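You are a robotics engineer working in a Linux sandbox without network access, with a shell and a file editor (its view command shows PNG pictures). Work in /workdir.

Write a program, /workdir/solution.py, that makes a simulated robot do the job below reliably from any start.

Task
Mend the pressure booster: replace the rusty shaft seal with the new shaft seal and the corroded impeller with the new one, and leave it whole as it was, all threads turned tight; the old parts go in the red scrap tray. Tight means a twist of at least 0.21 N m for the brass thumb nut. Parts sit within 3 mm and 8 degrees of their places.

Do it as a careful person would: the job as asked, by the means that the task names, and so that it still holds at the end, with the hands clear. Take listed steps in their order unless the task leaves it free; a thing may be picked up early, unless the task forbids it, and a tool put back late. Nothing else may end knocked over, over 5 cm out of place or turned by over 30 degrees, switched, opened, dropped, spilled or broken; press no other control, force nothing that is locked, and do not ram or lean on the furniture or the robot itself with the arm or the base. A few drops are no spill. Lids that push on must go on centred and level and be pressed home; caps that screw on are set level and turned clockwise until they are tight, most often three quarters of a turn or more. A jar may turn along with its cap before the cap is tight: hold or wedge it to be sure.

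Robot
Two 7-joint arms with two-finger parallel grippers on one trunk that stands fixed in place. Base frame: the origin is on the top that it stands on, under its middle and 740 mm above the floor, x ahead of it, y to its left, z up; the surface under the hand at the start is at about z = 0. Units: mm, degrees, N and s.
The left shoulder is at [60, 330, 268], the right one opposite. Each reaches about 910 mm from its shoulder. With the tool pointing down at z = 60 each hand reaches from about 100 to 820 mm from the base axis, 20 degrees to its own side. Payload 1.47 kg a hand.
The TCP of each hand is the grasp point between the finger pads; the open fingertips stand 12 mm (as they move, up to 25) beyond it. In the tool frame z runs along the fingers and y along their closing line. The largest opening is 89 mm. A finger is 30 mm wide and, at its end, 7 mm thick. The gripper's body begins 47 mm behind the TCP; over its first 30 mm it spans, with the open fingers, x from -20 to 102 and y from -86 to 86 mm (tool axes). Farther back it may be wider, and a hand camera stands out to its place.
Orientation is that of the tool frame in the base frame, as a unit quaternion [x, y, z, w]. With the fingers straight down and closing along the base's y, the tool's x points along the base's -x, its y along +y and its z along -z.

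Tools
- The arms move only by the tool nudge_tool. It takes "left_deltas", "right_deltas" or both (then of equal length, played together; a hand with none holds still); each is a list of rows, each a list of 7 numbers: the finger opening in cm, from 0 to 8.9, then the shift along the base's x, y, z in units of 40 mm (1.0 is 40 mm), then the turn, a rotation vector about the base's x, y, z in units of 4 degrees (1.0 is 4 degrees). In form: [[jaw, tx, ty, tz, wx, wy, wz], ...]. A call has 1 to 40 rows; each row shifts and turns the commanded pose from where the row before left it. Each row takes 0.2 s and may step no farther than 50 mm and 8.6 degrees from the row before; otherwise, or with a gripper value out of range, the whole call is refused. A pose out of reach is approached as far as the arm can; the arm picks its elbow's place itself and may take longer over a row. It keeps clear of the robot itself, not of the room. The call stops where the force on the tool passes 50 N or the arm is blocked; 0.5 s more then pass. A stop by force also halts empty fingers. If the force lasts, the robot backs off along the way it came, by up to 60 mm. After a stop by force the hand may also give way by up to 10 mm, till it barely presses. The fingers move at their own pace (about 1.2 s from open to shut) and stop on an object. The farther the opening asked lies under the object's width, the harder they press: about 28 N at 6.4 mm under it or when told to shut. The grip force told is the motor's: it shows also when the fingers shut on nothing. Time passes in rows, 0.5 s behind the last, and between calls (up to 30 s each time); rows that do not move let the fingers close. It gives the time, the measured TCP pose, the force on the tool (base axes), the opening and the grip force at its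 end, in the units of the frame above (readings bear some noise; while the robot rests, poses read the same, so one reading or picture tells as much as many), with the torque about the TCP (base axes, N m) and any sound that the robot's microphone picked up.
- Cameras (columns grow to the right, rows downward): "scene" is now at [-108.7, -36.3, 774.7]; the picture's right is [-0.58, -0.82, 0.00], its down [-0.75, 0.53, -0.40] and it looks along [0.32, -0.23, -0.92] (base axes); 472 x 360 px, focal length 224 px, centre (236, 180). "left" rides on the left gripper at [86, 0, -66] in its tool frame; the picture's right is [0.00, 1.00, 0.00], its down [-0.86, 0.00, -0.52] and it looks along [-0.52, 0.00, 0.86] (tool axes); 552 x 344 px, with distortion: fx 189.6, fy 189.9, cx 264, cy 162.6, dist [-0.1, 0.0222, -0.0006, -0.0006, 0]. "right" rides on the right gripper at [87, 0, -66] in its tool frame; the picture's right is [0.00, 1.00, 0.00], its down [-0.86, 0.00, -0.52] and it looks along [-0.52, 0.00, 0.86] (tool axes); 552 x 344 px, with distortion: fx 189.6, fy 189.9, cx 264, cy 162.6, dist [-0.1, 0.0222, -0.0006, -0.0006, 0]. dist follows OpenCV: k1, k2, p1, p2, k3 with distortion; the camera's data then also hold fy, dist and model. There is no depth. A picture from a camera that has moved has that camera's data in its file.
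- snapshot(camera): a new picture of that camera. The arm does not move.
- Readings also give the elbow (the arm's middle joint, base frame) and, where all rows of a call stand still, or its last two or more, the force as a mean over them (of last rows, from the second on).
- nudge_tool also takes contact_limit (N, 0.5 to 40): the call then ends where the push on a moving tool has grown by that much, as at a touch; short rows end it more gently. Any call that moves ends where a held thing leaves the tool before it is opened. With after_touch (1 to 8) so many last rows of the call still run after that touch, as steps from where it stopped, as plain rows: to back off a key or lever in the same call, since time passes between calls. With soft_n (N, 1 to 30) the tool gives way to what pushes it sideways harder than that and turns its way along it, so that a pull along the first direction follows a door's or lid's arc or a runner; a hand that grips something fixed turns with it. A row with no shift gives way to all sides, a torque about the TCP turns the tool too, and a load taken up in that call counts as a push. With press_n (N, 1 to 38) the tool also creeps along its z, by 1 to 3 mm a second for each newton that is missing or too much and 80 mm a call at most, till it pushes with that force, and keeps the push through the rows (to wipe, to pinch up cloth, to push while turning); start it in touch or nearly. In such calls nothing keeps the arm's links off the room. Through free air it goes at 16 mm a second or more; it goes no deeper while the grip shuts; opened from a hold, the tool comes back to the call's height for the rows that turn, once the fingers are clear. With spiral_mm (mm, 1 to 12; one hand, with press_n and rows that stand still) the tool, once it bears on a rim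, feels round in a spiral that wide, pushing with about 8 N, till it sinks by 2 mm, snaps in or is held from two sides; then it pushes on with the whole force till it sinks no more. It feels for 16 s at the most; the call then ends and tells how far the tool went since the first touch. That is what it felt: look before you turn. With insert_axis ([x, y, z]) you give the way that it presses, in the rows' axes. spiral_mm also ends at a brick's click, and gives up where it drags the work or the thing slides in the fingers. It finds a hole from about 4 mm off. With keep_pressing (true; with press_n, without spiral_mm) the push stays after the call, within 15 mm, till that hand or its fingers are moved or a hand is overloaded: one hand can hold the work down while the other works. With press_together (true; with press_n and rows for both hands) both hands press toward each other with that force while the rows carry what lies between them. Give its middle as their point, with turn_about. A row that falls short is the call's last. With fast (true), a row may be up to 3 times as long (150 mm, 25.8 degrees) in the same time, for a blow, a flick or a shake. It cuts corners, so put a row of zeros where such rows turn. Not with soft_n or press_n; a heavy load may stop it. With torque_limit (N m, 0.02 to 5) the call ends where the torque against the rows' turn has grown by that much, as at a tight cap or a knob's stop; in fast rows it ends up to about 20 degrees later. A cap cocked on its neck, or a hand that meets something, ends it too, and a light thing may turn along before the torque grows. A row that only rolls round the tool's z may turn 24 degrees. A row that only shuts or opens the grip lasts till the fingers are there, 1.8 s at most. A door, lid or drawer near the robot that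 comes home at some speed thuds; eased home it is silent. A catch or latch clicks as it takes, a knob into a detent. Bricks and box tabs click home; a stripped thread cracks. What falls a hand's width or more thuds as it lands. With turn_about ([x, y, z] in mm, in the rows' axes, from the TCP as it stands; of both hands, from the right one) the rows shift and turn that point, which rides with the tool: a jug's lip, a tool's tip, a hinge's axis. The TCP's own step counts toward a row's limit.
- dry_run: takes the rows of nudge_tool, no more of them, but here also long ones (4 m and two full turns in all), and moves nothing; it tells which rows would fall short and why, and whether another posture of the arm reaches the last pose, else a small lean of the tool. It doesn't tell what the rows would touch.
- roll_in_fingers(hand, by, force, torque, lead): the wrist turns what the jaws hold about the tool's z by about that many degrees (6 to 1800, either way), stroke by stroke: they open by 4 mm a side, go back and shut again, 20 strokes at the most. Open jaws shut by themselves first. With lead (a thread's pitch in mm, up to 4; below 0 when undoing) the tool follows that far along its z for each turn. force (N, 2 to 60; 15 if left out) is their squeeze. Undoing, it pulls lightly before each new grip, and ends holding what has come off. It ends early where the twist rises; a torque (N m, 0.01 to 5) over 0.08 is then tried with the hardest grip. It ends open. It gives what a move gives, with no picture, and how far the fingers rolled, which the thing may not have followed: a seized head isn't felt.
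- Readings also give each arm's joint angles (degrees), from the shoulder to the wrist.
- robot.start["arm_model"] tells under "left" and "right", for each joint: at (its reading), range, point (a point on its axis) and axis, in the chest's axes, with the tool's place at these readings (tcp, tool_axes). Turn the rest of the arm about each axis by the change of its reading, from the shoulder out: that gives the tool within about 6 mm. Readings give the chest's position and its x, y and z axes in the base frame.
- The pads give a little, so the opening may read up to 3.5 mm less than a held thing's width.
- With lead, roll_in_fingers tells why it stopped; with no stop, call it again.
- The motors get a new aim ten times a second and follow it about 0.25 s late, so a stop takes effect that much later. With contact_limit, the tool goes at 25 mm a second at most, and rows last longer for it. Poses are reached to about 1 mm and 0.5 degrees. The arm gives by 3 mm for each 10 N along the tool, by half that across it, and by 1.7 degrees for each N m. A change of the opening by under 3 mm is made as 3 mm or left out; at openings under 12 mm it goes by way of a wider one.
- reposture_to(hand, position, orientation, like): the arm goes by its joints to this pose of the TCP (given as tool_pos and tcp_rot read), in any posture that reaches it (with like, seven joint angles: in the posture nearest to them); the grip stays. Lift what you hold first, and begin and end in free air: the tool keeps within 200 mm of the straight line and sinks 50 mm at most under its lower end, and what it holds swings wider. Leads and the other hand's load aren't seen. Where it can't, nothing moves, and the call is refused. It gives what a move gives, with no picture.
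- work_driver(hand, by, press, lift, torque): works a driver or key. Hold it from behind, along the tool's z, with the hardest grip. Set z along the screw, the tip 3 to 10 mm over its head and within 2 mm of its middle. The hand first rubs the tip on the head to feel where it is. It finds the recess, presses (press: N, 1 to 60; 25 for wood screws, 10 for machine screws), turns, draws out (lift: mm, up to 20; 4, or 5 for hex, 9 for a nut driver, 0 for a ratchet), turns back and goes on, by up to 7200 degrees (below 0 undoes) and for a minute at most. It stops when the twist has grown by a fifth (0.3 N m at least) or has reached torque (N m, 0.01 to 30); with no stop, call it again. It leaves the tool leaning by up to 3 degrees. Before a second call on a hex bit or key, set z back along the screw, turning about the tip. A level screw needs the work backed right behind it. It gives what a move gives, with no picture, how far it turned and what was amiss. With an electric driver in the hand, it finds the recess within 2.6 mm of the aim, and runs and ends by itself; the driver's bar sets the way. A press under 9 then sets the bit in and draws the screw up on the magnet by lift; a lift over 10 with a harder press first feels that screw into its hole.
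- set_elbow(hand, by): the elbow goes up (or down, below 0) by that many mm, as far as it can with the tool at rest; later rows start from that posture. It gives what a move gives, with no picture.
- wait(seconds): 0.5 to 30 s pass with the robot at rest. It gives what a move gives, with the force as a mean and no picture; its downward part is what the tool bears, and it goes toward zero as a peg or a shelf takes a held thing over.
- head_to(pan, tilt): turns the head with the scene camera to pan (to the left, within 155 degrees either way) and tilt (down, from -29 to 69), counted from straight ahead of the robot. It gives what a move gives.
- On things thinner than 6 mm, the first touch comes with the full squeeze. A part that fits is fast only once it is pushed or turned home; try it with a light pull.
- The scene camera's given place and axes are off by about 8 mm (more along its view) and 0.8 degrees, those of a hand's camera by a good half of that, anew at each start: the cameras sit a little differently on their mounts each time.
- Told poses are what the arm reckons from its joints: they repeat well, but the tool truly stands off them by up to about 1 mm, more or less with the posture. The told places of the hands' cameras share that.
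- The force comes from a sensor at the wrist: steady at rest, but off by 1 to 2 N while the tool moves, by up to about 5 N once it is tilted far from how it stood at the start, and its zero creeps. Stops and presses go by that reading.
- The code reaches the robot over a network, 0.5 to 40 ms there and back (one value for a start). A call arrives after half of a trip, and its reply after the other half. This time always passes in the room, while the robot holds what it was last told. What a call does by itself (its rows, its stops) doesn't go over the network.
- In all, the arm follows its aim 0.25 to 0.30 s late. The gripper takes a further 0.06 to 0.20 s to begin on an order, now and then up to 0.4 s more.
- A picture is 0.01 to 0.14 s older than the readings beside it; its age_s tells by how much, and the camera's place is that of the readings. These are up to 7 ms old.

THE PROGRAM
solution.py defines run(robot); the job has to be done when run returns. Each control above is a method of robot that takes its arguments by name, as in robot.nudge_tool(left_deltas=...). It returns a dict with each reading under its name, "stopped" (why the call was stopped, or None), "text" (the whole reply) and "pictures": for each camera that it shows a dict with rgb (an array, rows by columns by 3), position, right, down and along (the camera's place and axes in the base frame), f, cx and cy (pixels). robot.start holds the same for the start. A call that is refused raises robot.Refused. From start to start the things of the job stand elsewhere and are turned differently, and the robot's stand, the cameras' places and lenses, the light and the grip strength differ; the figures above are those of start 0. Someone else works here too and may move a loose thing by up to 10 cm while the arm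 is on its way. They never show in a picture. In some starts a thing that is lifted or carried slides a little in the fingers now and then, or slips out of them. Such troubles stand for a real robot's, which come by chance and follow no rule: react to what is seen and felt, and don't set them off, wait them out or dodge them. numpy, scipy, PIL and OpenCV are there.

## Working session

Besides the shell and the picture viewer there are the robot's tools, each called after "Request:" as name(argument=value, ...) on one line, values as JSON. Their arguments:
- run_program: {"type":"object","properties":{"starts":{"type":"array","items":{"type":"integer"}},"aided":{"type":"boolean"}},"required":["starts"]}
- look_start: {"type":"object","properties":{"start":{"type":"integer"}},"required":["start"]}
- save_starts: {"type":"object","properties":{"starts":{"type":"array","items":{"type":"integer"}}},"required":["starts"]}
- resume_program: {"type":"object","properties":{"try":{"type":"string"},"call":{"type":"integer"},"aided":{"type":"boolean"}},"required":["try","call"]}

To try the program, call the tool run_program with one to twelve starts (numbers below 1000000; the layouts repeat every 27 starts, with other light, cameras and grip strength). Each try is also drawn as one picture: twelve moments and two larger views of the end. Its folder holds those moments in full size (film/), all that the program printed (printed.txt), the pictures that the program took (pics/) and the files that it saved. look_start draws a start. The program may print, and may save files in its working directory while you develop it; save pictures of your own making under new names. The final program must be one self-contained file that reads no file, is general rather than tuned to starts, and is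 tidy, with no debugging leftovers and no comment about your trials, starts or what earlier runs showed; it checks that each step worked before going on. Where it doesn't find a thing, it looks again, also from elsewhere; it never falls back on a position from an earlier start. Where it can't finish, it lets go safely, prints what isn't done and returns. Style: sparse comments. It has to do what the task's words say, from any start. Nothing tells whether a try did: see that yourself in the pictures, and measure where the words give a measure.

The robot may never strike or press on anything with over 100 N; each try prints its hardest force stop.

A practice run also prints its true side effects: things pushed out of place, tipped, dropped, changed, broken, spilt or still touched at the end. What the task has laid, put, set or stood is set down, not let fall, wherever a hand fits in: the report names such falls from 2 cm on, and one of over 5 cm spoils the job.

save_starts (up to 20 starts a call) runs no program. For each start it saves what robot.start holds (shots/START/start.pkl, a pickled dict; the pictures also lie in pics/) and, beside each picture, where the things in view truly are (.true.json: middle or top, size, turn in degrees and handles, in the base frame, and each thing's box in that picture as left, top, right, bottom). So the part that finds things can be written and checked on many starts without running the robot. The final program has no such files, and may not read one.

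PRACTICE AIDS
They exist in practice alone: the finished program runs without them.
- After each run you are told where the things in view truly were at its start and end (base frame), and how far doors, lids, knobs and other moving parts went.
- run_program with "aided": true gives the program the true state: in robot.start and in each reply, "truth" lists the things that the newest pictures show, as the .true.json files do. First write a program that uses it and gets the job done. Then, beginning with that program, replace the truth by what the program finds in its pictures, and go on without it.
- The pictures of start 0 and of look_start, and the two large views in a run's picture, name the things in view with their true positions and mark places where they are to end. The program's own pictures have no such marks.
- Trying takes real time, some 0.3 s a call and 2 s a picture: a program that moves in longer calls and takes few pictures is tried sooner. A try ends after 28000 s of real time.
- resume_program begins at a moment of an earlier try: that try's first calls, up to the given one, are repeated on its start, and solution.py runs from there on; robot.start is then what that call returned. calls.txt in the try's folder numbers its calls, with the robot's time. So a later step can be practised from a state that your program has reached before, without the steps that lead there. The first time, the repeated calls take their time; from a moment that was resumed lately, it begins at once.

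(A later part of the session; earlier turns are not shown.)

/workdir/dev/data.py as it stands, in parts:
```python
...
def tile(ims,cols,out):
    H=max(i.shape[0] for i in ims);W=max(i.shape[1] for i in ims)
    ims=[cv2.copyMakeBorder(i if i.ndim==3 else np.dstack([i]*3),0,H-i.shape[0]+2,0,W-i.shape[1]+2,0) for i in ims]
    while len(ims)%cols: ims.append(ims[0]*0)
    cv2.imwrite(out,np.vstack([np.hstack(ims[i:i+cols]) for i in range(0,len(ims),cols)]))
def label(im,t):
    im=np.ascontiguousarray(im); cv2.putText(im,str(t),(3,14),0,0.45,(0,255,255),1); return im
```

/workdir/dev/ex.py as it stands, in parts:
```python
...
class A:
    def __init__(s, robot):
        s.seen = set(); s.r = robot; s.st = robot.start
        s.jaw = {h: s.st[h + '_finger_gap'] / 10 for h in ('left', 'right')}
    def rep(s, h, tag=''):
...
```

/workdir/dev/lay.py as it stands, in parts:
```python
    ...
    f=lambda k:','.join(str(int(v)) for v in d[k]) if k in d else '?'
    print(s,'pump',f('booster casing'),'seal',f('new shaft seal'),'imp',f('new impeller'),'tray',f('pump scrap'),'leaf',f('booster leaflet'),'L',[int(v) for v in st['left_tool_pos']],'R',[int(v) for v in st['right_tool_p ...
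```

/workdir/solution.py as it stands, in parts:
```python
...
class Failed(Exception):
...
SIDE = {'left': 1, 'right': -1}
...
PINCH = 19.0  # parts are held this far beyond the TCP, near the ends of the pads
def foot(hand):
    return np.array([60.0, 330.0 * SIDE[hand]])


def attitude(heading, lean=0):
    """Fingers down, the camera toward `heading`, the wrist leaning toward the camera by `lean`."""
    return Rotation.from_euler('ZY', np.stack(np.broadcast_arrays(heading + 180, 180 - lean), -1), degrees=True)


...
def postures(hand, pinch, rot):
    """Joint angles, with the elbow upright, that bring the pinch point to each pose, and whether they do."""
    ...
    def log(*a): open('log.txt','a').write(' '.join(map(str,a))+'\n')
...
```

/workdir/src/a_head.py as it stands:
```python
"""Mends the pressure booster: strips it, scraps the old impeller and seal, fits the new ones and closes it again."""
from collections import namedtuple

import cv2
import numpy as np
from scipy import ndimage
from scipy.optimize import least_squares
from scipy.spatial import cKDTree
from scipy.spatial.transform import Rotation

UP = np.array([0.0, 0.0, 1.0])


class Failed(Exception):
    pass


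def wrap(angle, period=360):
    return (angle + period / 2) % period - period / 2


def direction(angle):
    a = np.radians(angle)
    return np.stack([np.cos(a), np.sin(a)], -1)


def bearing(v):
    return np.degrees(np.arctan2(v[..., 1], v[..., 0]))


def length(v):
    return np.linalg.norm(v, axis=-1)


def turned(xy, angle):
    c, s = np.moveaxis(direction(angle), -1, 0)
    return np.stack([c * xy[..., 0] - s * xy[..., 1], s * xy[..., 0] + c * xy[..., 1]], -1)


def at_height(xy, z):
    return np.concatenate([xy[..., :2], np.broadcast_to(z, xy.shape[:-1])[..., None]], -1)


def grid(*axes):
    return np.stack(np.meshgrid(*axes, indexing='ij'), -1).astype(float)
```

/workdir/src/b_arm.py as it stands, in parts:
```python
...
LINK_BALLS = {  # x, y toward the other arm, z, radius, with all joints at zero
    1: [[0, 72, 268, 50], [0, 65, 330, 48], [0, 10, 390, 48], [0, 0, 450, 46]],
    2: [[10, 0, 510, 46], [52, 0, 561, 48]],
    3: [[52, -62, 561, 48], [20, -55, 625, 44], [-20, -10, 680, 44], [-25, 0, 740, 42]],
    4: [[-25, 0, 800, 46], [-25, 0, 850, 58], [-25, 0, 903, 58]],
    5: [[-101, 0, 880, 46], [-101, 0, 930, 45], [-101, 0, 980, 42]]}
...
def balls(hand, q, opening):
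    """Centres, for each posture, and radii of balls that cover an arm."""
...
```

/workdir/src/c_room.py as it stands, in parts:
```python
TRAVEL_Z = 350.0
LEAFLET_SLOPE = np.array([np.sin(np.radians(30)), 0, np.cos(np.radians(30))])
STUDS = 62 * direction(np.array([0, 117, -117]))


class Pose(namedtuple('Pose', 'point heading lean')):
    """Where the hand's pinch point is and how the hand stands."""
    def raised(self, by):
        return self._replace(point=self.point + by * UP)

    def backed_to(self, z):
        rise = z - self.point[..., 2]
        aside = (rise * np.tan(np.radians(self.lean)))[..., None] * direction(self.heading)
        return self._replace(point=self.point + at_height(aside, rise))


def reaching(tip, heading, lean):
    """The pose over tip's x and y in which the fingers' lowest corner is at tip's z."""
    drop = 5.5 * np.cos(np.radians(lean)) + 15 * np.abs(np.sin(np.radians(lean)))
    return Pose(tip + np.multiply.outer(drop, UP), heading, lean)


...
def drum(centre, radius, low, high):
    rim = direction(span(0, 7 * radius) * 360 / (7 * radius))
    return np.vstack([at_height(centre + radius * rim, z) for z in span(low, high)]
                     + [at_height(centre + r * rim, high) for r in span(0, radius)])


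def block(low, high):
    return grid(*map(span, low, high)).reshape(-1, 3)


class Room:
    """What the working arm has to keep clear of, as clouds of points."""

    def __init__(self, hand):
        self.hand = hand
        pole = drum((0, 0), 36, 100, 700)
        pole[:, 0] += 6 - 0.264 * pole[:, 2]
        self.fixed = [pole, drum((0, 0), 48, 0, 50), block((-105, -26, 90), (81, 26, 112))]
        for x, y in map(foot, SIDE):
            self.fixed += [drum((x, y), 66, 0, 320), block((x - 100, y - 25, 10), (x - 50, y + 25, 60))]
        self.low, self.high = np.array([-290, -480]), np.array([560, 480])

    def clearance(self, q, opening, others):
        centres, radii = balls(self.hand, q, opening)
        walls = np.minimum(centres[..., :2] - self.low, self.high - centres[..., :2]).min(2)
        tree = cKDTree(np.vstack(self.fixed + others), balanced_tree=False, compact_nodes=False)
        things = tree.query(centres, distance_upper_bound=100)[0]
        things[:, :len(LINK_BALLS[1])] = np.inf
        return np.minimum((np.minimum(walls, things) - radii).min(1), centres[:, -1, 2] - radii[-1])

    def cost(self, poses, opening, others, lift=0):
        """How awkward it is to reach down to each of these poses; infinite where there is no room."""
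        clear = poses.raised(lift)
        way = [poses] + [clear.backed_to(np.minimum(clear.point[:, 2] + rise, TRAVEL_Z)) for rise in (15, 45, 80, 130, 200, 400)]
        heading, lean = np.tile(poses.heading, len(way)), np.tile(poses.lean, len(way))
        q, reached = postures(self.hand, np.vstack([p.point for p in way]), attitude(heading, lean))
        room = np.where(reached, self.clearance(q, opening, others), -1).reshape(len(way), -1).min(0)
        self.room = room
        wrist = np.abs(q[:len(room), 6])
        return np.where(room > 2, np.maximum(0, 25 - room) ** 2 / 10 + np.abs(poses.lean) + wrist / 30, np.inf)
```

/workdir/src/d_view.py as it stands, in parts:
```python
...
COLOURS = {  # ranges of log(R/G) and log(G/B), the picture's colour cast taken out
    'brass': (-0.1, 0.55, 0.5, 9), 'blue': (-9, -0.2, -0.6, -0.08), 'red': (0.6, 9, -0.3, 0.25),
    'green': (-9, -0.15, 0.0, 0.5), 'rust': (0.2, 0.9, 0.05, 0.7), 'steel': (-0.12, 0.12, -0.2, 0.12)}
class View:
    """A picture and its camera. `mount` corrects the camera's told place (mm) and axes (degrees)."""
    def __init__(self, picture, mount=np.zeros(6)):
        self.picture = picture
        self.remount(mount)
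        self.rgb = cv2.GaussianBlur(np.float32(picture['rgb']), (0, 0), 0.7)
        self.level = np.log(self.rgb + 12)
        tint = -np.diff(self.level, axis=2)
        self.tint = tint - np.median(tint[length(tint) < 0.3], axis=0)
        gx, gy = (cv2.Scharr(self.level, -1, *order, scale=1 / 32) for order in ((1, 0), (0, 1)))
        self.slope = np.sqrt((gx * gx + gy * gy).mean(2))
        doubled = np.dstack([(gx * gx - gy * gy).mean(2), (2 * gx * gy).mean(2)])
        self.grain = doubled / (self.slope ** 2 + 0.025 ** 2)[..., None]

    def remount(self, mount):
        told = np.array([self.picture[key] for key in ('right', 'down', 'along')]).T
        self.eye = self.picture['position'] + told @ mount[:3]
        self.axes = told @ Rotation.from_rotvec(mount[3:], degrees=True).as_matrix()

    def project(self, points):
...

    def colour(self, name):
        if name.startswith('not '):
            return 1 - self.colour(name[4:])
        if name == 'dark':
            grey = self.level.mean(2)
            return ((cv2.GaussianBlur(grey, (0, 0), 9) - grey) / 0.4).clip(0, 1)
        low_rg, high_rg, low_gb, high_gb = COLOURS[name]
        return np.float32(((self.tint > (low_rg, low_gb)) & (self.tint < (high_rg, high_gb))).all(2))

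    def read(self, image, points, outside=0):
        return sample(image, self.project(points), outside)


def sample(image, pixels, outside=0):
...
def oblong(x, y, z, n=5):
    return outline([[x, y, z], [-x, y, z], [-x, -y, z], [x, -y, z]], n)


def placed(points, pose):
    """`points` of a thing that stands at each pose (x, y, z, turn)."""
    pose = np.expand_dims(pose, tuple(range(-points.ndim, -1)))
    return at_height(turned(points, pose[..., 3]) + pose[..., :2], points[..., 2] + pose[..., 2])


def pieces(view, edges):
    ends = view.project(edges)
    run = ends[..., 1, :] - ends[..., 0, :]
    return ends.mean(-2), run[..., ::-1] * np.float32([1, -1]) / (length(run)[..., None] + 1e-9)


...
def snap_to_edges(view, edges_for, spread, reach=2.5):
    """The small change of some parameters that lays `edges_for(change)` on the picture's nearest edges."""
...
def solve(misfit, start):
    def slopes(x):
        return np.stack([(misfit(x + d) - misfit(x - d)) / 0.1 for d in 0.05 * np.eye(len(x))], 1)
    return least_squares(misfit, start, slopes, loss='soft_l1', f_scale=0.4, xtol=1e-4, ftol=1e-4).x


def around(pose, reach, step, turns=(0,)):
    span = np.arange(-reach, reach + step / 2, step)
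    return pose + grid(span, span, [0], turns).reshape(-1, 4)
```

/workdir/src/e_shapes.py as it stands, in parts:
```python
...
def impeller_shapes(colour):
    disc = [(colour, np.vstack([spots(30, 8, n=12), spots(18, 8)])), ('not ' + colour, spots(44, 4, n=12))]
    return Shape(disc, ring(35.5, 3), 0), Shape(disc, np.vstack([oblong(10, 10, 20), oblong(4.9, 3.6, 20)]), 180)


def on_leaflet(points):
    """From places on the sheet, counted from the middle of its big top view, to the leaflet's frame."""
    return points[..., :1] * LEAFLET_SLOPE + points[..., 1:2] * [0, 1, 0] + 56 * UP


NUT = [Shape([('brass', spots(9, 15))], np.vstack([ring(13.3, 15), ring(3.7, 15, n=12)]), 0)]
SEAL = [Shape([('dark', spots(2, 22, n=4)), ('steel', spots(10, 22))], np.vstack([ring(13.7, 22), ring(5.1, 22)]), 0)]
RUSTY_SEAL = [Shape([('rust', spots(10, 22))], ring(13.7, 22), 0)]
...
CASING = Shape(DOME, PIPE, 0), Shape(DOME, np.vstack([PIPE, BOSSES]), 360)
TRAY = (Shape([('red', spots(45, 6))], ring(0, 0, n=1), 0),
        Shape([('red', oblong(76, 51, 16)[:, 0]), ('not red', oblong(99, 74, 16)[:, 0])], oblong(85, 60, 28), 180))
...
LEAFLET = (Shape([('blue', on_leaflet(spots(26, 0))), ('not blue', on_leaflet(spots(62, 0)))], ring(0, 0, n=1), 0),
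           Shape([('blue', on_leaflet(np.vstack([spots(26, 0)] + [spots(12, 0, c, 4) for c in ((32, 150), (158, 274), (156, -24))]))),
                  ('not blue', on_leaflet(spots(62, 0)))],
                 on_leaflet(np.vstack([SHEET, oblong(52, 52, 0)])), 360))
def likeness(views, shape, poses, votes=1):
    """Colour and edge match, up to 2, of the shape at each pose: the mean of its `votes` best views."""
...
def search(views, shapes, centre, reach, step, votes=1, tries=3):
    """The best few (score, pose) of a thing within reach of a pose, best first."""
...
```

View /workdir/v/a.png

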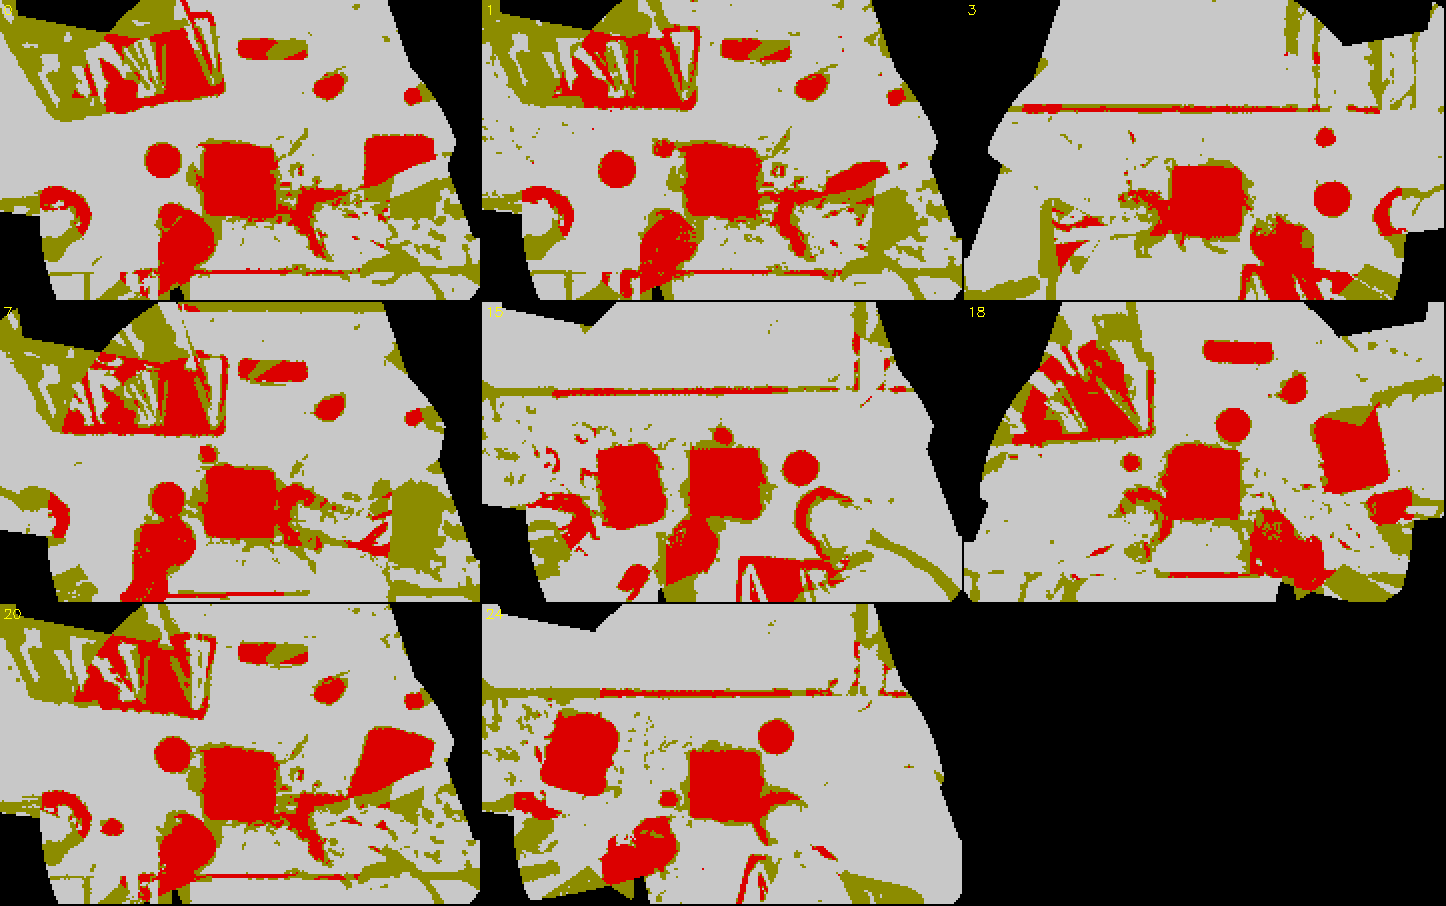

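```bash
cd /workdir; grep -h -B1 -A1 "gap 20\|gap 19" runs/016_start0/log.txt runs/014_start0/log.txt | grep -v "^  " | cut -c1-200 | head -5
python3 - <<'E'
s=open('/workdir/src/c_room.py').read()
a=s.index('class Room:')
s=s[:a]+'''class Room:
    """What the working arm has to keep clear of, as clouds of points."""

    def __init__(self, hand, pump):
        self.hand, self.pump = hand, pump
        pole = drum((0, 0), 36, 100, 700)
        pole[:, 0] += 6 - 0.264 * pole[:, 2]
        self.fixed = [pole, drum((0, 0), 48, 0, 50), block((-105, -26, 90), (81, 26, 112))]
        for x, y in map(foot, SIDE):
            self.fixed += [drum((x, y), 66, 0, 320), block((x - 100, y - 25, 10), (x - 50, y + 25, 60))]
        flange = drum((0, 0), 75, 104, 112)
        body = [block((-80, -80, 10), (80, 80, 10)), drum((0, 0), 60, 10, 95), flange[length(flange[:, :2]) > 60]]
        self.fixed.append(placed(np.vstack(body + [drum(stud, 3, 112, 180) for stud in STUDS]), pump))

    def inside(self, zone, points):
        local = turned(points[..., :2] - self.pump[:2], -self.pump[3])
        return np.minimum(local - zone[0], zone[1] - local).min(-1)

    def clearance(self, poses, opening, others, lift=0):
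        """The least room on the way down to each of these poses; below zero where the arm can't reach."""
        clear = poses.raised(lift)
        way = [poses] + [clear.backed_to(np.minimum(clear.point[:, 2] + rise, TRAVEL_Z))
                         for rise in (12, 30, 55, 85, 130, 200, 400)]
        heading, lean = np.tile(poses.heading, len(way)), np.tile(poses.lean, len(way))
        q, reached = postures(self.hand, np.vstack([p.point for p in way]), attitude(heading, lean))
        centres, radii = balls(self.hand, q, opening)
        tree = cKDTree(np.vstack(self.fixed + others), balanced_tree=False, compact_nodes=False)
        things = tree.query(centres, distance_upper_bound=90)[0]
        things[:, :len(LINK_BALLS[1])] = np.inf  # the shoulder sits on the arm's own foot
        room = (np.minimum(self.inside(WORK_ZONE, centres), things) - radii).min(1)
        room = np.minimum(room, (centres[:, -3:, 2] - radii[-3:]).min(1))
        return np.where(reached, room, -1).reshape(len(way), -1).min(0)

    def awkwardness(self, poses, opening, others, lift=0):
        room = self.clearance(poses, opening, others, lift)
        wrist = np.abs(wrap(poses.heading - bearing(poses.point[:, :2] - foot(self.hand))))
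        return np.where(room > 2, np.maximum(0, 25 - room) ** 2 / 10 + np.abs(poses.lean) + wrist / 30, np.inf)


'''
s=s.replace("STUDS = 62 * direction(np.array([0, 117, -117]))\n","""STUDS = 62 * direction(np.array([0, 117, -117]))  # the pump's x runs from its axis away from its side outlet
WORK_ZONE = np.array([[-700, -675], [455, 675]])
SET_DOWN_ZONE = np.array([[-90, -560], [330, 560]])
""")
open('/workdir/src/c_room.py','w').write(s)

s=open('/workdir/src/d_view.py').read()
a=s.index('def placed('); b=s.index('def pieces(')
pl=s[a:b]; s=s[:a]+s[b:]
a=s.index('    def colour('); b=s.index('    def read(')
s=s[:a]+'''    def colour(self, name):
        if name not in self.masks:
            if name.startswith('not '):
                mask = 1 - self.colour(name[4:])
            elif name == 'dark':
                grey = self.level.mean(2)
                mask = ((cv2.GaussianBlur(grey, (0, 0), 9) - grey) / 0.4).clip(0, 1)
            else:
                mask = ((self.tint > COLOURS[name][::2]) & (self.tint < COLOURS[name][1::2])).all(2)
            self.masks[name] = np.float32(mask)
        return self.masks[name]

'''+s[b:]
s=s.replace("self.picture = picture\n","self.picture, self.masks = picture, {}\n")
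open('/workdir/src/d_view.py','w').write(s)
open('/workdir/src/a_head.py','a').write(pl)

s=open('/workdir/src/e_shapes.py').read()
s+='''def sight_pump(view):
    """Roughly where the pump stands in a head picture: a blue dome with brass round it."""
    poses = grid(np.arange(-200, 600, 6), np.arange(-600, 600, 6), [0], [0]).reshape(-1, 4)
    blue = view.read(view.colour('blue'), placed(np.vstack([spots(25, 165), spots(42, 165, n=12)]), poses))
    brass = view.read(view.colour('brass'), placed(spots(62, 177, n=40), poses))
    scores = blue.mean(1) + 2 * np.minimum(brass.mean(1), 0.2)
    return poses[scores.argmax()] if scores.max() > 0.9 else None


def sight_nuts(view, pump):
    tops = np.vstack([spots(9, NUT_SEAT + 15, stud) for stud in STUDS])
    poses = around(pump, 40, 4, np.arange(0, 120, 4))
    pump = poses[view.read(view.colour('brass'), placed(tops, poses)).mean(1).argmax()]
    for stud in placed(at_height(STUDS, NUT_SEAT), pump):
        for score, pose in search([view], NUT, np.r_[stud, 0], 12, 2, tries=1):
            if score > 1.55:
                yield refined(view, NUT[0], pose)[:3] + 15 * UP


def refined(view, shape, pose):
    dx, dy, turn = snap_to_edges(view, lambda c: placed(shape.edges, pose + [c[0], c[1], 0, c[2]]), [5, 5, 5])
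    return pose + [dx, dy, 0, turn]


def calibrate(views, pump):
    """The camera's mount error and the pump's pose, from the three nuts seen from several sides."""
    seen = [(view, top, view.project(top)) for view in views for top in sight_nuts(view, pump)]
    if len(seen) < 8:
        return None
    fits = []
    for turn in bearing(seen[0][1] - pump[:3]) + np.array([0, 120, 240]):
        guess = np.r_[pump[:3], turn]
        studs = [length(placed(at_height(STUDS, top[2]), guess) - top).argmin() for _, top, _ in seen]

        def misfit(x):
            for view in views:
                view.remount(x[:6])
            tops = placed(at_height(STUDS, NUT_SEAT + 15), guess + [x[6], x[7], 0, x[8]])
            off = [view.project(tops[stud]) - pixel for (view, _, pixel), stud in zip(seen, studs)]
            return np.r_[np.ravel(off), 0.3 * x[:6] / [4, 4, 6, 0.5, 0.5, 0.5]]
        x = solve(misfit, np.zeros(9))
        fits.append((np.abs(misfit(x)).mean(), x[:6], guess + [x[6], x[7], 0, x[8]]))
    error, mount, pump = min(fits, key=lambda fit: fit[0])
    for view in views:
        view.remount(mount)
    return (mount, pump) if error < 0.6 else None


def bareness(views, cells):
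    """For each cell of the bench, the share of views that show it plain and grey."""
    plain = seen = 0
    for view in views:
        open_sight = np.ones(view.slope.shape)
        open_sight[185:, 150:380] = open_sight[260:] = 0  # the hand itself
        counts = (view.read(open_sight, cells) > 0.9) & (length(cells - view.eye) < 1.6 * view.eye[2])
        smooth = (cv2.GaussianBlur(view.slope, (0, 0), 1.5) < 0.024) & (length(view.tint) < 0.16)
        plain, seen = plain + counts * view.read(smooth & (view.rgb.mean(2) > 40), cells), seen + counts
    return ndimage.median_filter(plain / np.maximum(seen, 1), 5), seen


'''
s=s.replace("NUT = [Shape","SEAL_SEAT, IMPELLER_SEAT, CASING_SEAT, NUT_SEAT = 117, 139, 112, 164  # heights of the parts' undersides\nSHAFT_TOP, STUD_TOP = 157, 180\nNUT = [Shape",1)
open('/workdir/src/e_shapes.py','w').write(s)
s=open('/workdir/src/a_head.py').read()
s=s.replace('''class Failed(Exception):
    pass
''','''class Failed(Exception):
    """A step did not work."""
''')
open('/workdir/src/a_head.py','w').write(s)
E
cat > src/f_driver.py <<'E'
# ---- Moving one arm ----

class Arm:
    def __init__(self, robot, hand):
        self.robot, self.hand, self.reply = robot, hand, robot.start
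        self.opening = float(self['finger_gap'])
        self.mount = np.zeros(6)
        self.held = None

    def __getitem__(self, reading):
        return np.array(self.reply[f'{self.hand}_{reading}'], float)

    @property
    def pose(self):
        x, _, z = Rotation.from_quat(self['tcp_rot']).as_matrix().T
        return Pose(self['tool_pos'] + PINCH * z, bearing(x), -np.degrees(np.arcsin(x[2])))

    def rows(self, way, step, turn):
        """Rows along a list of poses and finger openings, and the opening they end with."""
        tcp, rot, opening, rows = self['tool_pos'], Rotation.from_quat(self['tcp_rot']), self.opening, []
        for stop in way:
            if not isinstance(stop, Pose):
                opening = stop
                rows.append([opening / 10, 0, 0, 0, 0, 0, 0])
                continue
            next_rot = attitude(stop.heading, stop.lean)
            next_tcp = stop.point - next_rot.apply(PINCH * UP)
            shift, spin = next_tcp - tcp, (next_rot * rot.inv()).as_rotvec(degrees=True)
            n = int(max(length(shift) / step, length(spin) / turn)) + 1
            rows += [[opening / 10, *(shift / n / 40).tolist(), *(spin / n / 4).tolist()]] * n
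            tcp, rot = next_tcp, next_rot
        return rows, opening

    def move(self, *way, step=30, turn=8, **limits):
        """Goes through poses and finger openings; tells whether one of the given limits ended it."""
        rows, self.opening = self.rows(way, step, turn)
        for first in range(0, len(rows), 40):
            self.reply = self.robot.nudge_tool(**{self.hand + '_deltas': rows[first:first + 40]}, **limits)
            if self.check(limits):
                return True
        return False

    def check(self, may_stop=False):
        stopped = self.reply['stopped']
        if self.held and ('left the tool' in str(stopped) or self['finger_gap'] < self.held.kind.width - 6):
            name, self.held = self.held.name, None
            raise Failed(f'the {name} slipped out of the fingers')
        if stopped and not may_stop:
            raise Failed(f'the arm was stopped: {stopped}')
        return bool(stopped)

    def can_go(self, *way):
        rows = self.rows(way, 60, 25)[0]
        return 'would fall short' not in self.robot.dry_run(**{self.hand + '_deltas': rows})['text']

    def settle(self, pose, **how):
        self.move(pose, **how)
        if length(self.pose.point - pose.point) > 0.7:
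            self.move(pose)

    def touch(self, pose, force=3):
        return self.move(pose, step=1.5, contact_limit=force)

    def press(self, force, **how):
        self.move(*[self.opening] * 3, press_n=force, insert_axis=[0, 0, -1], **how)

    def rise(self, lift=0):
        clear = self.pose.raised(lift)
        if clear.point[2] < TRAVEL_Z - 15:
            self.move(clear, clear.backed_to(TRAVEL_Z))

    def swing_to(self, pose):
        rot = attitude(pose.heading, pose.lean)
        try:
            self.reply = self.robot.reposture_to(
                hand=self.hand, position=(pose.point - rot.apply(PINCH * UP)).tolist(),
                orientation=rot.as_quat().tolist(), like=postures(self.hand, pose.point, rot)[0][0].tolist())
        except self.robot.Refused:
            return False
        self.check()
        return True

    def hover(self, pose, lift=0):
        """Goes high over a pose; tells whether the way down to it is open."""
        self.rise()
        return self.swing_to(pose.raised(lift).backed_to(TRAVEL_Z)) and self.can_go(pose.raised(lift), pose)

    def park(self):
        self.rise()
        self.swing_to(Pose(at_height(foot(self.hand) + [330, 0], 480), -90 * SIDE[self.hand], 0))

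    def look(self):
        return View(self.robot.snapshot(camera=self.hand)['pictures'][self.hand], self.mount)


E
cat > src/g_job.py <<'E'
# ---- The job ----

# width: across the grip; tips: height of the fingertips over the underside; facets: degrees between grips
Kind = namedtuple('Kind', 'radius height width tips facets')
NUTS, SEALS = Kind(14, 15, 27, 2, 10), Kind(14, 22, 27, 5, 10)
IMPELLERS, CASINGS = Kind(36, 20, 20, 10, 90), Kind(75, 80, 40, 57, 10)
TURNS = np.arange(0, 360, 10)
LEANS = (0, 10, 18, 25, 32, -10, -20, -30, -40, -50)
PITCH, THREAD_TURNS, TIGHT = 1.25, 6, 0.21
LOOKOUTS = ([(170, -130, 0), (230, -130, -170), (310, 100, 0), (300, 400, 20), (200, 540, 20), (30, 560, 100)],
            [(120, -250, -90), (330, -100, -60), (130, 0, -10), (-20, 130, -150), (260, 280, -30), (-130, 420, 170)])


class Part:
    def __init__(self, name, kind, shapes, pose=None):
        self.name, self.kind, self.shapes, self.pose = name, kind, shapes, pose
        self.hold = None  # the hand's heading relative to the part, and its lean

    def grasp(self, pose, turn, lean):
        return reaching(pose[:3] + self.kind.tips * UP, pose[3] + turn, lean)

    def lift(self, pose):
        """How far it has to go straight up from a pose to be free."""
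        return STUD_TOP + 15 - pose[2] if pose[2] > 100 else 30 * (pose[2] > 2)


class Job:
    def __init__(self, robot):
        self.robot, self.arm, self.parts = robot, None, []

    # Looking round

    def head_views(self):
        yield View(self.robot.start['pictures']['scene'])
        for pan in (0, 90, -90):
            self.robot.head_to(pan=pan, tilt=69)
            yield View(self.robot.snapshot(camera='scene')['pictures']['scene'])

    def look_round(self, lookouts):
        side, views = SIDE[self.arm.hand], []
        self.arm.rise()
        for x, y, heading in lookouts:
            pose = Pose(np.array([[x, y * side, TRAVEL_Z]]), np.array([heading * side]), np.zeros(1))
            if self.room.clearance(pose, 40, [])[0] > 10 and self.arm.swing_to(Pose(*(v[0] for v in pose))):
                views.append(self.arm.look())
        return views

    def find_pump(self):
        pump = next((p for p in map(sight_pump, self.head_views()) if p is not None), None)
        if pump is None:
            raise Failed('the pump was not found')
        near, far = sorted(SIDE, key=lambda hand: length(foot(hand) - pump[:2]))
        Arm(self.robot, far).park()
        self.arm, views = self.arm or Arm(self.robot, near), []
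        self.arm.move(40)
        outward = bearing(pump[:2] - foot(near))
        for turns in ((-135, -45, 45, 135), (100, 0, -100)):
            for turn in turns:
                aside, z = (0, TRAVEL_Z) if abs(turn) > 90 else (-20, 265)
                if self.arm.swing_to(Pose(at_height(pump[:2] + aside * direction(outward + turn), z), outward + turn, 0)):
                    views.append(self.arm.look())
            fit = calibrate(views, pump)
            if fit:
                self.arm.mount, self.pump = fit
                self.room = Room(near, self.pump)
                return views
        raise Failed("the pump's nuts were not made out")

    def survey(self):
        views = self.find_pump()
        self.new_seal = Part('new seal', SEALS, SEAL)
        self.new_impeller = Part('new impeller', IMPELLERS, impeller_shapes('brass'))
        for lookouts in LOOKOUTS:
            views += self.look_round(lookouts)
            self.tray = best(search(views, TRAY, self.pump, 560, 12), 1.3)
            self.new_impeller.pose = best(search(views, self.new_impeller.shapes, self.pump, 500, 5, 2), 1.1)
            self.new_seal.pose = best(search(views, SEAL, self.pump, 500, 2.5, 2), 1.45)
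            if all(pose is not None for pose in (self.tray, self.new_impeller.pose, self.new_seal.pose)):
                break
        else:
            raise Failed('the scrap tray and the new parts were not all found')
        leaflet = best(search(views, LEAFLET, self.pump, 500, 8), 1.1)
        if leaflet is None:
            leaflet = best(search(list(self.head_views()), LEAFLET, self.pump, 500, 8), 1.0)
        if leaflet is not None:
            sheet = on_leaflet(block((-64, -86, 0), (241, 338, 0)))
            self.room.fixed.append(placed(np.vstack([sheet, block((-32, -86, 0), (165, 338, 0))]), leaflet))
        self.studs = [np.r_[stud, 0] for stud in placed(at_height(STUDS, NUT_SEAT), self.pump)]
        self.nuts = [Part('nut', NUTS, NUT, stud) for stud in self.studs]
        self.casing = Part('casing', CASINGS, CASING, self.seat(CASING_SEAT))
        self.old_impeller = Part('corroded impeller', IMPELLERS, impeller_shapes('green'), self.seat(IMPELLER_SEAT))
        self.old_seal = Part('rusty seal', SEALS, RUSTY_SEAL, self.seat(SEAL_SEAT))
        self.parts = [self.new_seal, self.new_impeller, self.casing, self.old_impeller, self.old_seal, *self.nuts]
        self.map_bench(views)

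    def map_bench(self, views):
        self.cells = self.pump[:3] + grid(np.arange(-500, 500, 5), np.arange(-650, 650, 5), [3])[:, :, 0]
        share, seen = bareness(views, self.cells)
        self.bare = share >= 0.5
        blobs = ndimage.label((share < 0.3) & (seen > 1))[0]
        known = blobs[self.distance(self.room.fixed + self.loose()) < 15]
        clutter = self.cells[(blobs > 0) & ~np.isin(blobs, known)]
        self.room.fixed += [at_height(clutter, z) for z in (15, 42)]

    def seat(self, z):
        return self.pump + [0, 0, z, 0]

    def loose(self, but=None):
        drums = [drum(p.pose[:2], p.kind.radius, p.pose[2], p.pose[2] + p.kind.height)
                 for p in self.parts if p is not but and p.pose[2] < 100]
        return drums + [placed(oblong(85, 60, 28, 24)[:, 0], self.tray)]

    def distance(self, clouds):
        points = np.vstack(clouds)
        tree = cKDTree(np.unique(points[points[:, 2] < 300, :2].round(), axis=0))
        return np.minimum(tree.query(self.cells[..., :2], distance_upper_bound=200)[0], 200)

    def free_spots(self, part):
        """Places on the bare bench for a part, the handiest first."""
        xy, others = self.cells[..., :2], self.loose(part)
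        if part is not self.casing and self.casing.pose[2] > 100:
            others += [drum(spot[:2], CASINGS.radius, 0, CASINGS.height) for spot in self.free_spots(self.casing)[:1]]
        room = np.minimum(5 * ndimage.distance_transform_edt(self.bare), self.distance(self.room.fixed + others))
        room, reach = room - part.kind.radius, length(xy - foot(self.arm.hand))
        merit = np.minimum(room, 55) - length(xy - self.pump[:2]) / 15
        merit[(room < 12) | (reach < 215) | (reach > 700) | (self.room.inside(SET_DOWN_ZONE, xy) < 0)] = -np.inf
        found = []
        while len(found) < 4 and np.isfinite(merit.max()):
            found.append(np.r_[xy.reshape(-1, 2)[merit.argmax()], 0, 0])
            merit[length(xy - found[-1][:2]) < 50] = -np.inf
        return found

    def tray_spots(self, part):
        x, y = (38, 13) if part.kind is IMPELLERS else (48, 23)
        spots = [np.r_[p, 0] for p in placed(grid([-x, x], [0, -y, y], [4]).reshape(-1, 3), self.tray)]
        others = [p for p in self.parts if p is not part and p.pose[2] < 100]
        return [s for s in spots if all(length((s - p.pose)[:2]) > p.kind.radius + 38 for p in others)]

    def see(self, part, views, centre, reach):
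        """Updates the part's pose from these views; tells whether it was there."""
        found = search(views, part.shapes, centre, reach, 2.5, min(len(views), 2), tries=5)
        others = [p.pose[:3] for p in self.parts if p is not part and p.kind is part.kind]
        pose = best([f for f in found if all(length(f[1][:3] - p) > 20 for p in others)], 1.2)
        if pose is not None:
            part.pose = refined(views[0], part.shapes[-1], pose) if len(views) == 1 else pose
        return pose is not None

    def seek(self, part):
        views = []
        for lookouts in LOOKOUTS:
            views += self.look_round(lookouts)
            if self.see(part, views, self.pump, 600):
                return
        raise Failed(f'the {part.name} was not found')

    # Handling

    def costs(self, part, pose, turns, leans):
        holds = grid(turns, leans)
        grasps = part.grasp(pose, *holds.reshape(-1, 2).T)
        cost = self.room.awkwardness(grasps, part.kind.width + 12, self.loose(part), part.lift(pose))
        return cost.reshape(holds.shape[:2])

    def approach(self, part, goals, period, leans):
        """Hovers over the part in a hold that also suits one of the goals, where it may be turned by `period`."""
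        there = np.min([self.costs(part, goal, TURNS, leans) for goal in goals], 0)
        there = np.min([np.roll(there, k, 0) for k in range(0, 36, period // 10)], 0)
        cost = self.costs(part, part.pose, TURNS, leans) + there
        cost[TURNS % part.kind.facets > 0] = np.inf
        for _ in range(6):
            if np.isinf(cost.min()):
                break
            i, j = np.unravel_index(cost.argmin(), cost.shape)
            part.hold = TURNS[i], leans[j]
            if self.arm.hover(part.grasp(part.pose, *part.hold), part.lift(part.pose)):
                return True
            cost[np.abs(wrap(TURNS - TURNS[i])) <= 10, j] = np.inf
        return False

    def pick(self, part, goals, period=10, leans=LEANS):
        """Takes hold of the part; tells whether there is a hold that suits the goals."""
        arm = self.arm
        for _ in range(5):
            arm.rise()
            arm.move(part.kind.width + 12)
            if not goals or not self.approach(part, goals, period, leans):
                return False
            planned = part.grasp(part.pose, *part.hold)
            arm.move(planned.raised(part.lift(part.pose)).backed_to(planned.point[2] + max(55, part.lift(part.pose))))
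            if not self.see(part, [arm.look()], part.pose, 130):
                self.seek(part)
                continue
            turn = part.kind.facets * round((planned.heading - part.pose[3]) / part.kind.facets)
            grasp = part.grasp(part.pose, turn, planned.lean)
            if length(grasp.point - planned.point) > 8 or abs(wrap(grasp.heading - planned.heading)) > 12:
                continue
            part.hold = turn, planned.lean
            arm.settle(grasp.backed_to(part.pose[2] + part.kind.height + 15))
            if arm.move(grasp, step=4, contact_limit=5) and arm.pose.point[2] > grasp.point[2] + 3:
                raise Failed(f'the fingers met something at the {part.name}')
            self.grip(part)
            arm.look()
            arm.move(grasp.raised(part.lift(part.pose) or 8), step=4)
            arm.rise()
            return True
        raise Failed(f'the {part.name} was not where it had been seen')

    def grip(self, part):
        self.arm.move(0, 0)
        if abs(self.arm['finger_gap'] - part.kind.width) > 4:
            raise Failed(f'the fingers did not get the {part.name}')
        self.arm.held = part

    def fetch(self, part, goals, period=10, leans=LEANS):
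        """Like pick, by way of a free spot where no hold suits both places."""
        if not self.pick(part, goals, period, leans):
            self.put_aside(part)
            if not self.pick(part, goals, period, leans):
                raise Failed(f'there is no room for the hand with the {part.name}')

    def put_aside(self, part):
        spots = self.free_spots(part)
        if not self.pick(part, spots):
            raise Failed(f'there is no room for the hand at the {part.name}')
        self.set_down(part, spots)

    def carry(self, part, goals, period=10):
        """Hovers over the handiest goal; gives the part's pose and the hand's pose there."""
        turn, lean = part.hold
        turns = np.arange(0, 360, period)
        options = [(cost + 2 * rank, goal + [0, 0, 0, by]) for rank, goal in enumerate(goals)
                   for by, cost in zip(turns, self.costs(part, goal, turn + turns, [lean])[:, 0]) if np.isfinite(cost)]
        for _, pose in sorted(options, key=lambda option: option[0])[:8]:
            if self.arm.hover(part.grasp(pose, turn, lean), part.lift(pose)):
                return pose, part.grasp(pose, turn, lean)
        raise Failed(f'there is no room to put the {part.name}')

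    def slide(self, part):
        """How far the held part's underside has moved (x, y, z) and turned since it was gripped."""
        view, hand, shape = self.arm.look(), self.arm.pose, part.shapes[-1]
        nominal = np.r_[hand.point - part.grasp(np.zeros(4), *part.hold).point, hand.heading - part.hold[0]]
        shifts = grid(np.arange(-8, 9), [0], np.arange(-20, 5)).reshape(-1, 3)
        poses = nominal + np.c_[placed(shifts, np.r_[0, 0, 0, hand.heading]), np.zeros(len(shifts))]
        pose = poses[likeness([view], shape, poses).argmax()]
        return pose + snap_to_edges(view, lambda c: placed(shape.edges, pose + c), [3, 3, 3, 3]) - nominal

    def release(self, part, pose):
        self.arm.held, part.pose = None, pose
        self.arm.move(part.kind.width + 12)

    def set_down(self, part, spots):
        arm = self.arm
        pose, grasp = self.carry(part, spots)
        sunk = max(0, -self.slide(part)[2])
        arm.move(grasp.raised(max(part.lift(pose), sunk + 15)))
        if not arm.touch(grasp.raised(-5)) or arm.pose.point[2] > grasp.point[2] + sunk + 9:
            raise Failed(f'the {part.name} did not come down on its place')
        self.release(part, pose)
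        arm.rise(part.lift(pose))

    def insert(self, part, grasp, depth, force):
        """Lowers the held part over its shaft or studs, whose tips are `depth` over where it is to rest."""
        arm = self.arm
        arm.move(grasp.raised(depth + 30))
        slide = self.slide(part)
        grasp = Pose(grasp.point - slide[:3], grasp.heading - slide[3] * (part.shapes[-1].period > 0), grasp.lean)
        arm.settle(grasp.raised(depth + 8), step=10)
        for _ in range(3):
            arm.touch(Pose(at_height(arm.pose.point, grasp.point[2] - 4), grasp.heading, grasp.lean))
            if arm.pose.point[2] < grasp.point[2] + 2:
                return
            arm.press(force, spiral_mm=4)
            if arm.pose.point[2] < grasp.point[2] + depth / 2:
                return
            arm.move(grasp.raised(depth + 8), step=5)
        raise Failed(f'the {part.name} did not go on')

    def press_home(self, part, force):
        """Presses on the part's top with the fingertips and makes sure that it is as low as it belongs."""
        arm, top = self.arm, part.pose[:3] + part.kind.height * UP
        over = reaching(top, arm.pose.heading, 0)
        arm.move(arm.pose.raised(top[2] + 22 - arm.pose.point[2]))
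        arm.move(over.raised(14), 14)
        arm.touch(over.raised(-4))
        if arm.pose.point[2] > over.point[2] + 0.7:
            arm.move(*[arm.opening] * 12, press_n=force)
        proud = arm.pose.point[2] - over.point[2]
        arm.move(over.raised(20), step=10)
        if abs(proud) > 2.5:
            raise Failed(f'the {part.name} sits {proud:.0f} mm too high')

    def fit(self, part, seat, tip, force):
        period = part.shapes[-1].period or 10
        self.fetch(part, [seat], period, (0, 10))
        pose, grasp = self.carry(part, [seat], period)
        self.insert(part, grasp, tip - seat[2], force)
        self.release(part, pose)
        self.press_home(part, 1.5 * force)

    def scrap(self, part):
        self.fetch(part, self.tray_spots(part))
        if part is self.old_impeller and part.pose[2] == IMPELLER_SEAT:
            self.shaft_turn = part.pose[3]
        self.set_down(part, self.tray_spots(part))

    # Threads

    def strokes(self, nut, stud):
        """Ways to turn a nut, the best first: the hand's pose in mid stroke and the stroke's angle."""
        headings = bearing(stud[:2] - foot(self.arm.hand)) + np.arange(-135, 136, 5)
        pipe = drum(self.pump[:2], 8, 170, CASING_SEAT + CASINGS.height)
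        ways = []
        for lean in LEANS[:4]:
            room = self.room.clearance(nut.grasp(stud, headings, np.full(len(headings), lean)), 36, [pipe], 25)
            for part in ndimage.find_objects(ndimage.label(room > 7)[0]):
                ways.append((nut.grasp(stud, headings[part].mean(), lean), np.ptp(headings[part])))
        ways = sorted((way for way in ways if way[1] >= 45), key=lambda way: 3 * way[0].lean - way[1])
        if not ways:
            raise Failed('there is no room to turn a nut')
        return ways

    def reach_stud(self, ways):
        """Hovers over a stud and gives the widest stroke there that the arm can make."""
        for middle, angle in ways:
            if self.arm.hover(middle, 30):
                ends = []
                for sign in (-1, 1):
                    turns = sign * np.arange(angle / 2, 0, -5)
                    ends.append(next((t for t in turns if self.arm.can_go(middle.raised(30), middle, *arc(middle, 0, t + 5 * sign))), 0))
                if np.ptp(ends) >= 45:
                    return middle._replace(heading=middle.heading + np.mean(ends)), np.ptp(ends)
        raise Failed('there is no room to turn a nut')

    def stroke(self, middle, angle, **limits):
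        """Grips, turns by `angle` along the thread, lets go and turns back."""
        way = arc(middle, -angle / 2, angle / 2)
        return self.arm.move(way[0], 18, *way[1:], 18, 36, *way[-2::-1], turn=24, fast=bool(middle.lean), **limits)

    def swivel(self, middle, to):
        self.arm.move(*arc(middle, wrap(self.arm.pose.heading - middle.heading), to), turn=24, fast=True)

    def unscrew(self, nut, stud):
        arm = self.arm
        arm.move(36)
        middle, angle = self.reach_stud(self.strokes(nut, stud))
        arm.settle(middle.raised(25))
        arm.move(middle, step=8)
        done = 0
        for needed in 360 * THREAD_TURNS + np.array([90, 450, 1200, 2400]):
            self.swivel(middle, -angle / 2)
            while done < needed:
                self.stroke(middle, angle)
                done += angle
                middle = middle.raised(PITCH * angle / 360 * (done < 360 * THREAD_TURNS))
            self.swivel(middle, 0)
            self.grip(nut)
            if not arm.touch(middle.raised(14), 6):
                nut.hold = middle.heading, middle.lean
                arm.rise(16)
                return self.set_down(nut, self.free_spots(nut))
            self.release(nut, stud)
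        raise Failed('a nut does not come off')

    def tighten(self, middle, angle):
        """Turns in small steps with the hardest grip; tells whether the nut held against enough twist."""
        arm, twists = self.arm, []
        arm.move(36)
        self.swivel(middle, min(angle / 2, 30))
        arm.move(0, 0)
        start = arm.pose
        for _ in range(int(min(angle, 60) / 3)):
            arm.move(start._replace(heading=arm.pose.heading - 3, point=arm.pose.point), 0, 0)
            twists.append(arm['torque'][2])
            if np.sum(np.array(twists) > 1.4 * TIGHT) >= 2:
                break
        arm.move(36)
        return np.sum(np.array(twists) > 1.1 * TIGHT) >= 2

    def screw_on(self, nut, stud):
        arm, ways = self.arm, self.strokes(nut, stud)[:1]
        run = PITCH * THREAD_TURNS
        self.fetch(nut, [stud], leans=(ways[0][0].lean,))
        middle, angle = self.reach_stud(ways)
        self.insert(nut, middle.raised(run), STUD_TOP - NUT_SEAT - run, 5)
        self.release(nut, stud)
        arm.move(36)
        done = 0
        while done < 360 * (THREAD_TURNS + 3):
            here = middle.raised(max(0, run - PITCH * (done + angle / 2) / 360))
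            if abs(wrap(arm.pose.heading - here.heading - angle / 2)) > 3:
                self.swivel(here, angle / 2)
            done += angle
            met = self.stroke(here, -angle, torque_limit=0.25)
            if (met or done > 360 * THREAD_TURNS + 45) and self.tighten(here, angle):
                arm.look()
                return arm.rise(25)
        raise Failed('a nut does not get tight')

    # The whole

    def let_go(self):
        """Sets down whatever is held and lifts the hand clear."""
        arm = self.arm
        if arm.held:
            arm.rise(30)
            self.set_down(arm.held, self.free_spots(arm.held))
        else:
            arm.move(max(arm.opening, arm['finger_gap'] + 8, 32))
            arm.rise(20)

    def steps(self):
        yield 'looking round', self.survey
        for nut, stud in zip(self.nuts, self.studs):
            yield 'taking the nuts off', lambda: self.unscrew(nut, stud)
        yield 'taking the casing off', lambda: self.put_aside(self.casing)
        yield 'scrapping the corroded impeller', lambda: self.scrap(self.old_impeller)
        yield 'scrapping the rusty seal', lambda: self.scrap(self.old_seal)
        yield 'fitting the new seal', lambda: self.fit(self.new_seal, self.seat(SEAL_SEAT), SHAFT_TOP, 25)
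        seat = np.r_[self.seat(IMPELLER_SEAT)[:3], self.shaft_turn]
        yield 'fitting the new impeller', lambda: self.fit(self.new_impeller, seat, SHAFT_TOP, 10)
        yield 'putting the casing back', lambda: self.fit(self.casing, self.seat(CASING_SEAT), STUD_TOP, 8)
        for nut, stud in zip(self.nuts, self.studs):
            yield 'screwing the nuts on', lambda: self.screw_on(nut, stud)
        yield 'clearing the hand away', self.arm.park


def best(found, least):
    return found[0][1] if found and found[0][0] > least else None


def arc(middle, start, end):
    """Poses from one turn to another about a stud, along its thread."""
    turns = np.linspace(start, end, int(abs(end - start) / (15 if middle.lean else 23)) + 2)
    return [Pose(middle.point + PITCH * turn / 360 * UP, middle.heading + turn, middle.lean) for turn in turns]


def run(robot):
    job = Job(robot)
    for name, step in job.steps():
        for attempt in range(4):
            try:
                step()
                break
            except Failed as trouble:
                print(f'While {name}: {trouble}.')
                job.let_go()
        else:
            print(f'Not done: {name} and all that follows it.')
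            return
    print('The pressure booster is mended.')
E
cat > dev/debug.py <<'E'


# ======== dev only ========
import json as _json, sys as _sys, time as _time, traceback as _tb
def _log(*a):
    with open('log.txt','a') as f: f.write(' '.join(str(np.round(x,1).tolist()) if isinstance(x,(np.ndarray,np.floating,float)) else str(x) for x in a)+'\n')
_print=print
def print(*a): _print(*a); _log('PRINT',*a)
class _Spy:
    def __init__(s,r): s._r=r; s.start=r.start; s.Refused=r.Refused; s.n=0; s.T=set(); s.job=None
    def __getattr__(s,name):
        f=getattr(s._r,name)
        def call(**kw):
            fr=_sys._getframe(1); st=[]; part=None
            while fr and fr.f_code.co_name!='run':
                if not fr.f_code.co_name.startswith(('<','_')): st.append(fr.f_code.co_name)
                for k in ('part','nut'):
                    if isinstance(fr.f_locals.get(k),Part) and part is None: part=fr.f_locals[k]
                fr=fr.f_back
            where='.'.join(st[::-1]); s.n+=1
            try: r=f(**kw)
            except s.Refused as e: _log(s.n,where,name,'REFUSED',e); raise
            h=kw.get('hand') or ('left' if 'left_deltas' in kw else 'right' if 'right_deltas' in kw else None)
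            extra=[l[:230] for l in r['text'].split('\n') if not l.startswith(('t:','left_','right_','chest','head','left joints allow','right joints allow','stops so'))]
            if name=='dry_run':
                if 'would fall short' in r['text']: _log(s.n,where,'DRY',extra)
            elif h: _log(s.n,where,r['t'],r[h+'_tool_pos'],'F',r[h+'_force'],'Tz',r[h+'_torque'][2].__format__('.2f'),'gap',r[h+'_finger_gap'],'q7',round(r[h+'_joint angles'][6]),*extra)
            if name=='snapshot':
                arm=s.job.arm if s.job else None
                _log(s.n,where,'SNAP')
                with open('snaps.jsonl','a') as fo: fo.write(_json.dumps(dict(n=s.n,where=where,cam=kw['camera'],part=part and part.name,pose=part and part.pose,hold=part and part.hold,hand=arm and list(arm.pose),mount=arm and arm.mount,truth=[{k:v for k,v in t.items() if k!='box'} for t in r.get('truth',[])]),default=lambda x:np.asarray(x).tolist())+'\n')
            if name!='dry_run':
                now={' '.join(str(t.get(k)) for k in ('name','centre','yaw','tilt')).replace('.0','') for t in r.get('truth',[]) if 'centre' in t}
                for l in sorted(now-s.T): _log('        #',l)
                s.T|=now
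            return r
        return call
def _trace(obj,name,show):
    f=getattr(obj,name) if obj else globals()[name]
    def _g(*a,**k):
        r=f(*a,**k); _log('    >',name,*show(r,*a)); return r
    setattr(obj,name,_g) if obj else globals().__setitem__(name,_g)
_trace(None,'search',lambda r,v,sh,c,reach,*a:[len(v),reach]+[x for s,p in r[:3] for x in ('%.2f'%s,p)])
_trace(None,'calibrate',lambda r,*a:list(r) if r else [None])
_trace(Job,'see',lambda r,j,p,*a:[p.name,r,p.pose])
_trace(Job,'slide',lambda r,j,p,*a:[p.name,r])
_trace(Job,'approach',lambda r,j,p,*a:[p.name,r,p.hold])
_trace(Job,'free_spots',lambda r,j,p,*a:[p.name,*[x[:2] for x in r]])
_trace(Job,'reach_stud',lambda r,*a:[*r[0],r[1]])
_run=run
def run(robot):
    spy=_Spy(robot); init=Job.__init__
    def _i(j,r): init(j,r); spy.job=j
    Job.__init__=_i; t=_time.time()
    try: _run(spy)
    except Exception: _log(_tb.format_exc()); raise
    _log('real',_time.time()-t,'cpu',_time.process_time())
E
cat > build.sh <<'E'
#!/bin/sh
cd /workdir; cat src/*.py > solution.py; [ "$1" = final ] || cat dev/debug.py >> solution.py; python3 -c "exec(open('solution.py').read())"
E
chmod +x build.sh; ./build.sh
grep -h "short" runs/011_start0/log.txt runs/006_start0/*.txt runs/007_start0/*.txt 2>/dev/null | cut -c1-200 | sort | uniq -c | sort -rn | head -4
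```

```text
go 578.8 [200.5, 73.1, 35.3] F [-0.4, -0.7, -0.1] T [0.11, -0.08, 0.0] gap 39.7 0.0 q [77, 13, -6, 138, 2, 29, 17] []
rows 580.3 [200.5, 73.0, 35.2] F [-0.5, -0.8, 0.3] T [0.08, -0.03, -0.02] gap 20.1 27.6 q [77, 13, -6, 138, 2, 29, 17] []
--
go 454.9 [150.1, -120.4, 173.8] F [-0.1, -0.3, 0.4] T [0.04, -0.02, -0.01] gap 39.7 0.0 q [57, -51, 10, 165, 8, 65, 59] []
rows 456.4 [149.7, -120.1, 173.8] F [-0.1, 0.0, 0.3] T [0.03, -0.02, -0.01] gap 20.1 27.8 q [56, -51, 10, 165, 8, 65, 60] []
      2        left hand would fall short: row 23, 24, 25, 26, 27, 28, 29, 30, 31, 32, 33, 34, 35, 36, 37, 38, 39, 40 (row 23: the arm would meet the other arm; short by 6.0 mm and 0.0 degrees; no clear postu
      2        left hand would fall short: row 14, 15, 16, 17, 18, 19, 20, 21, 22, 23, 24, 25, 26, 27, 28, 29, 30, 31, 32, 33, 34, 35, 36, 37, 38, 39, 40 (row 14: the arm would meet the other arm; short by 6.
      1 330 45 left hand would fall short: row 3 (row 3: the arm would meet the other arm; short by 104.0 mm and 0.0 degrees; no clear posture reaches the last pose from here)
      1 330 0 left hand would fall short: row 3 (row 3: the arm would meet the other arm; short by 122.0 mm and 0.0 degrees; no clear posture reaches the last pose from here)
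```

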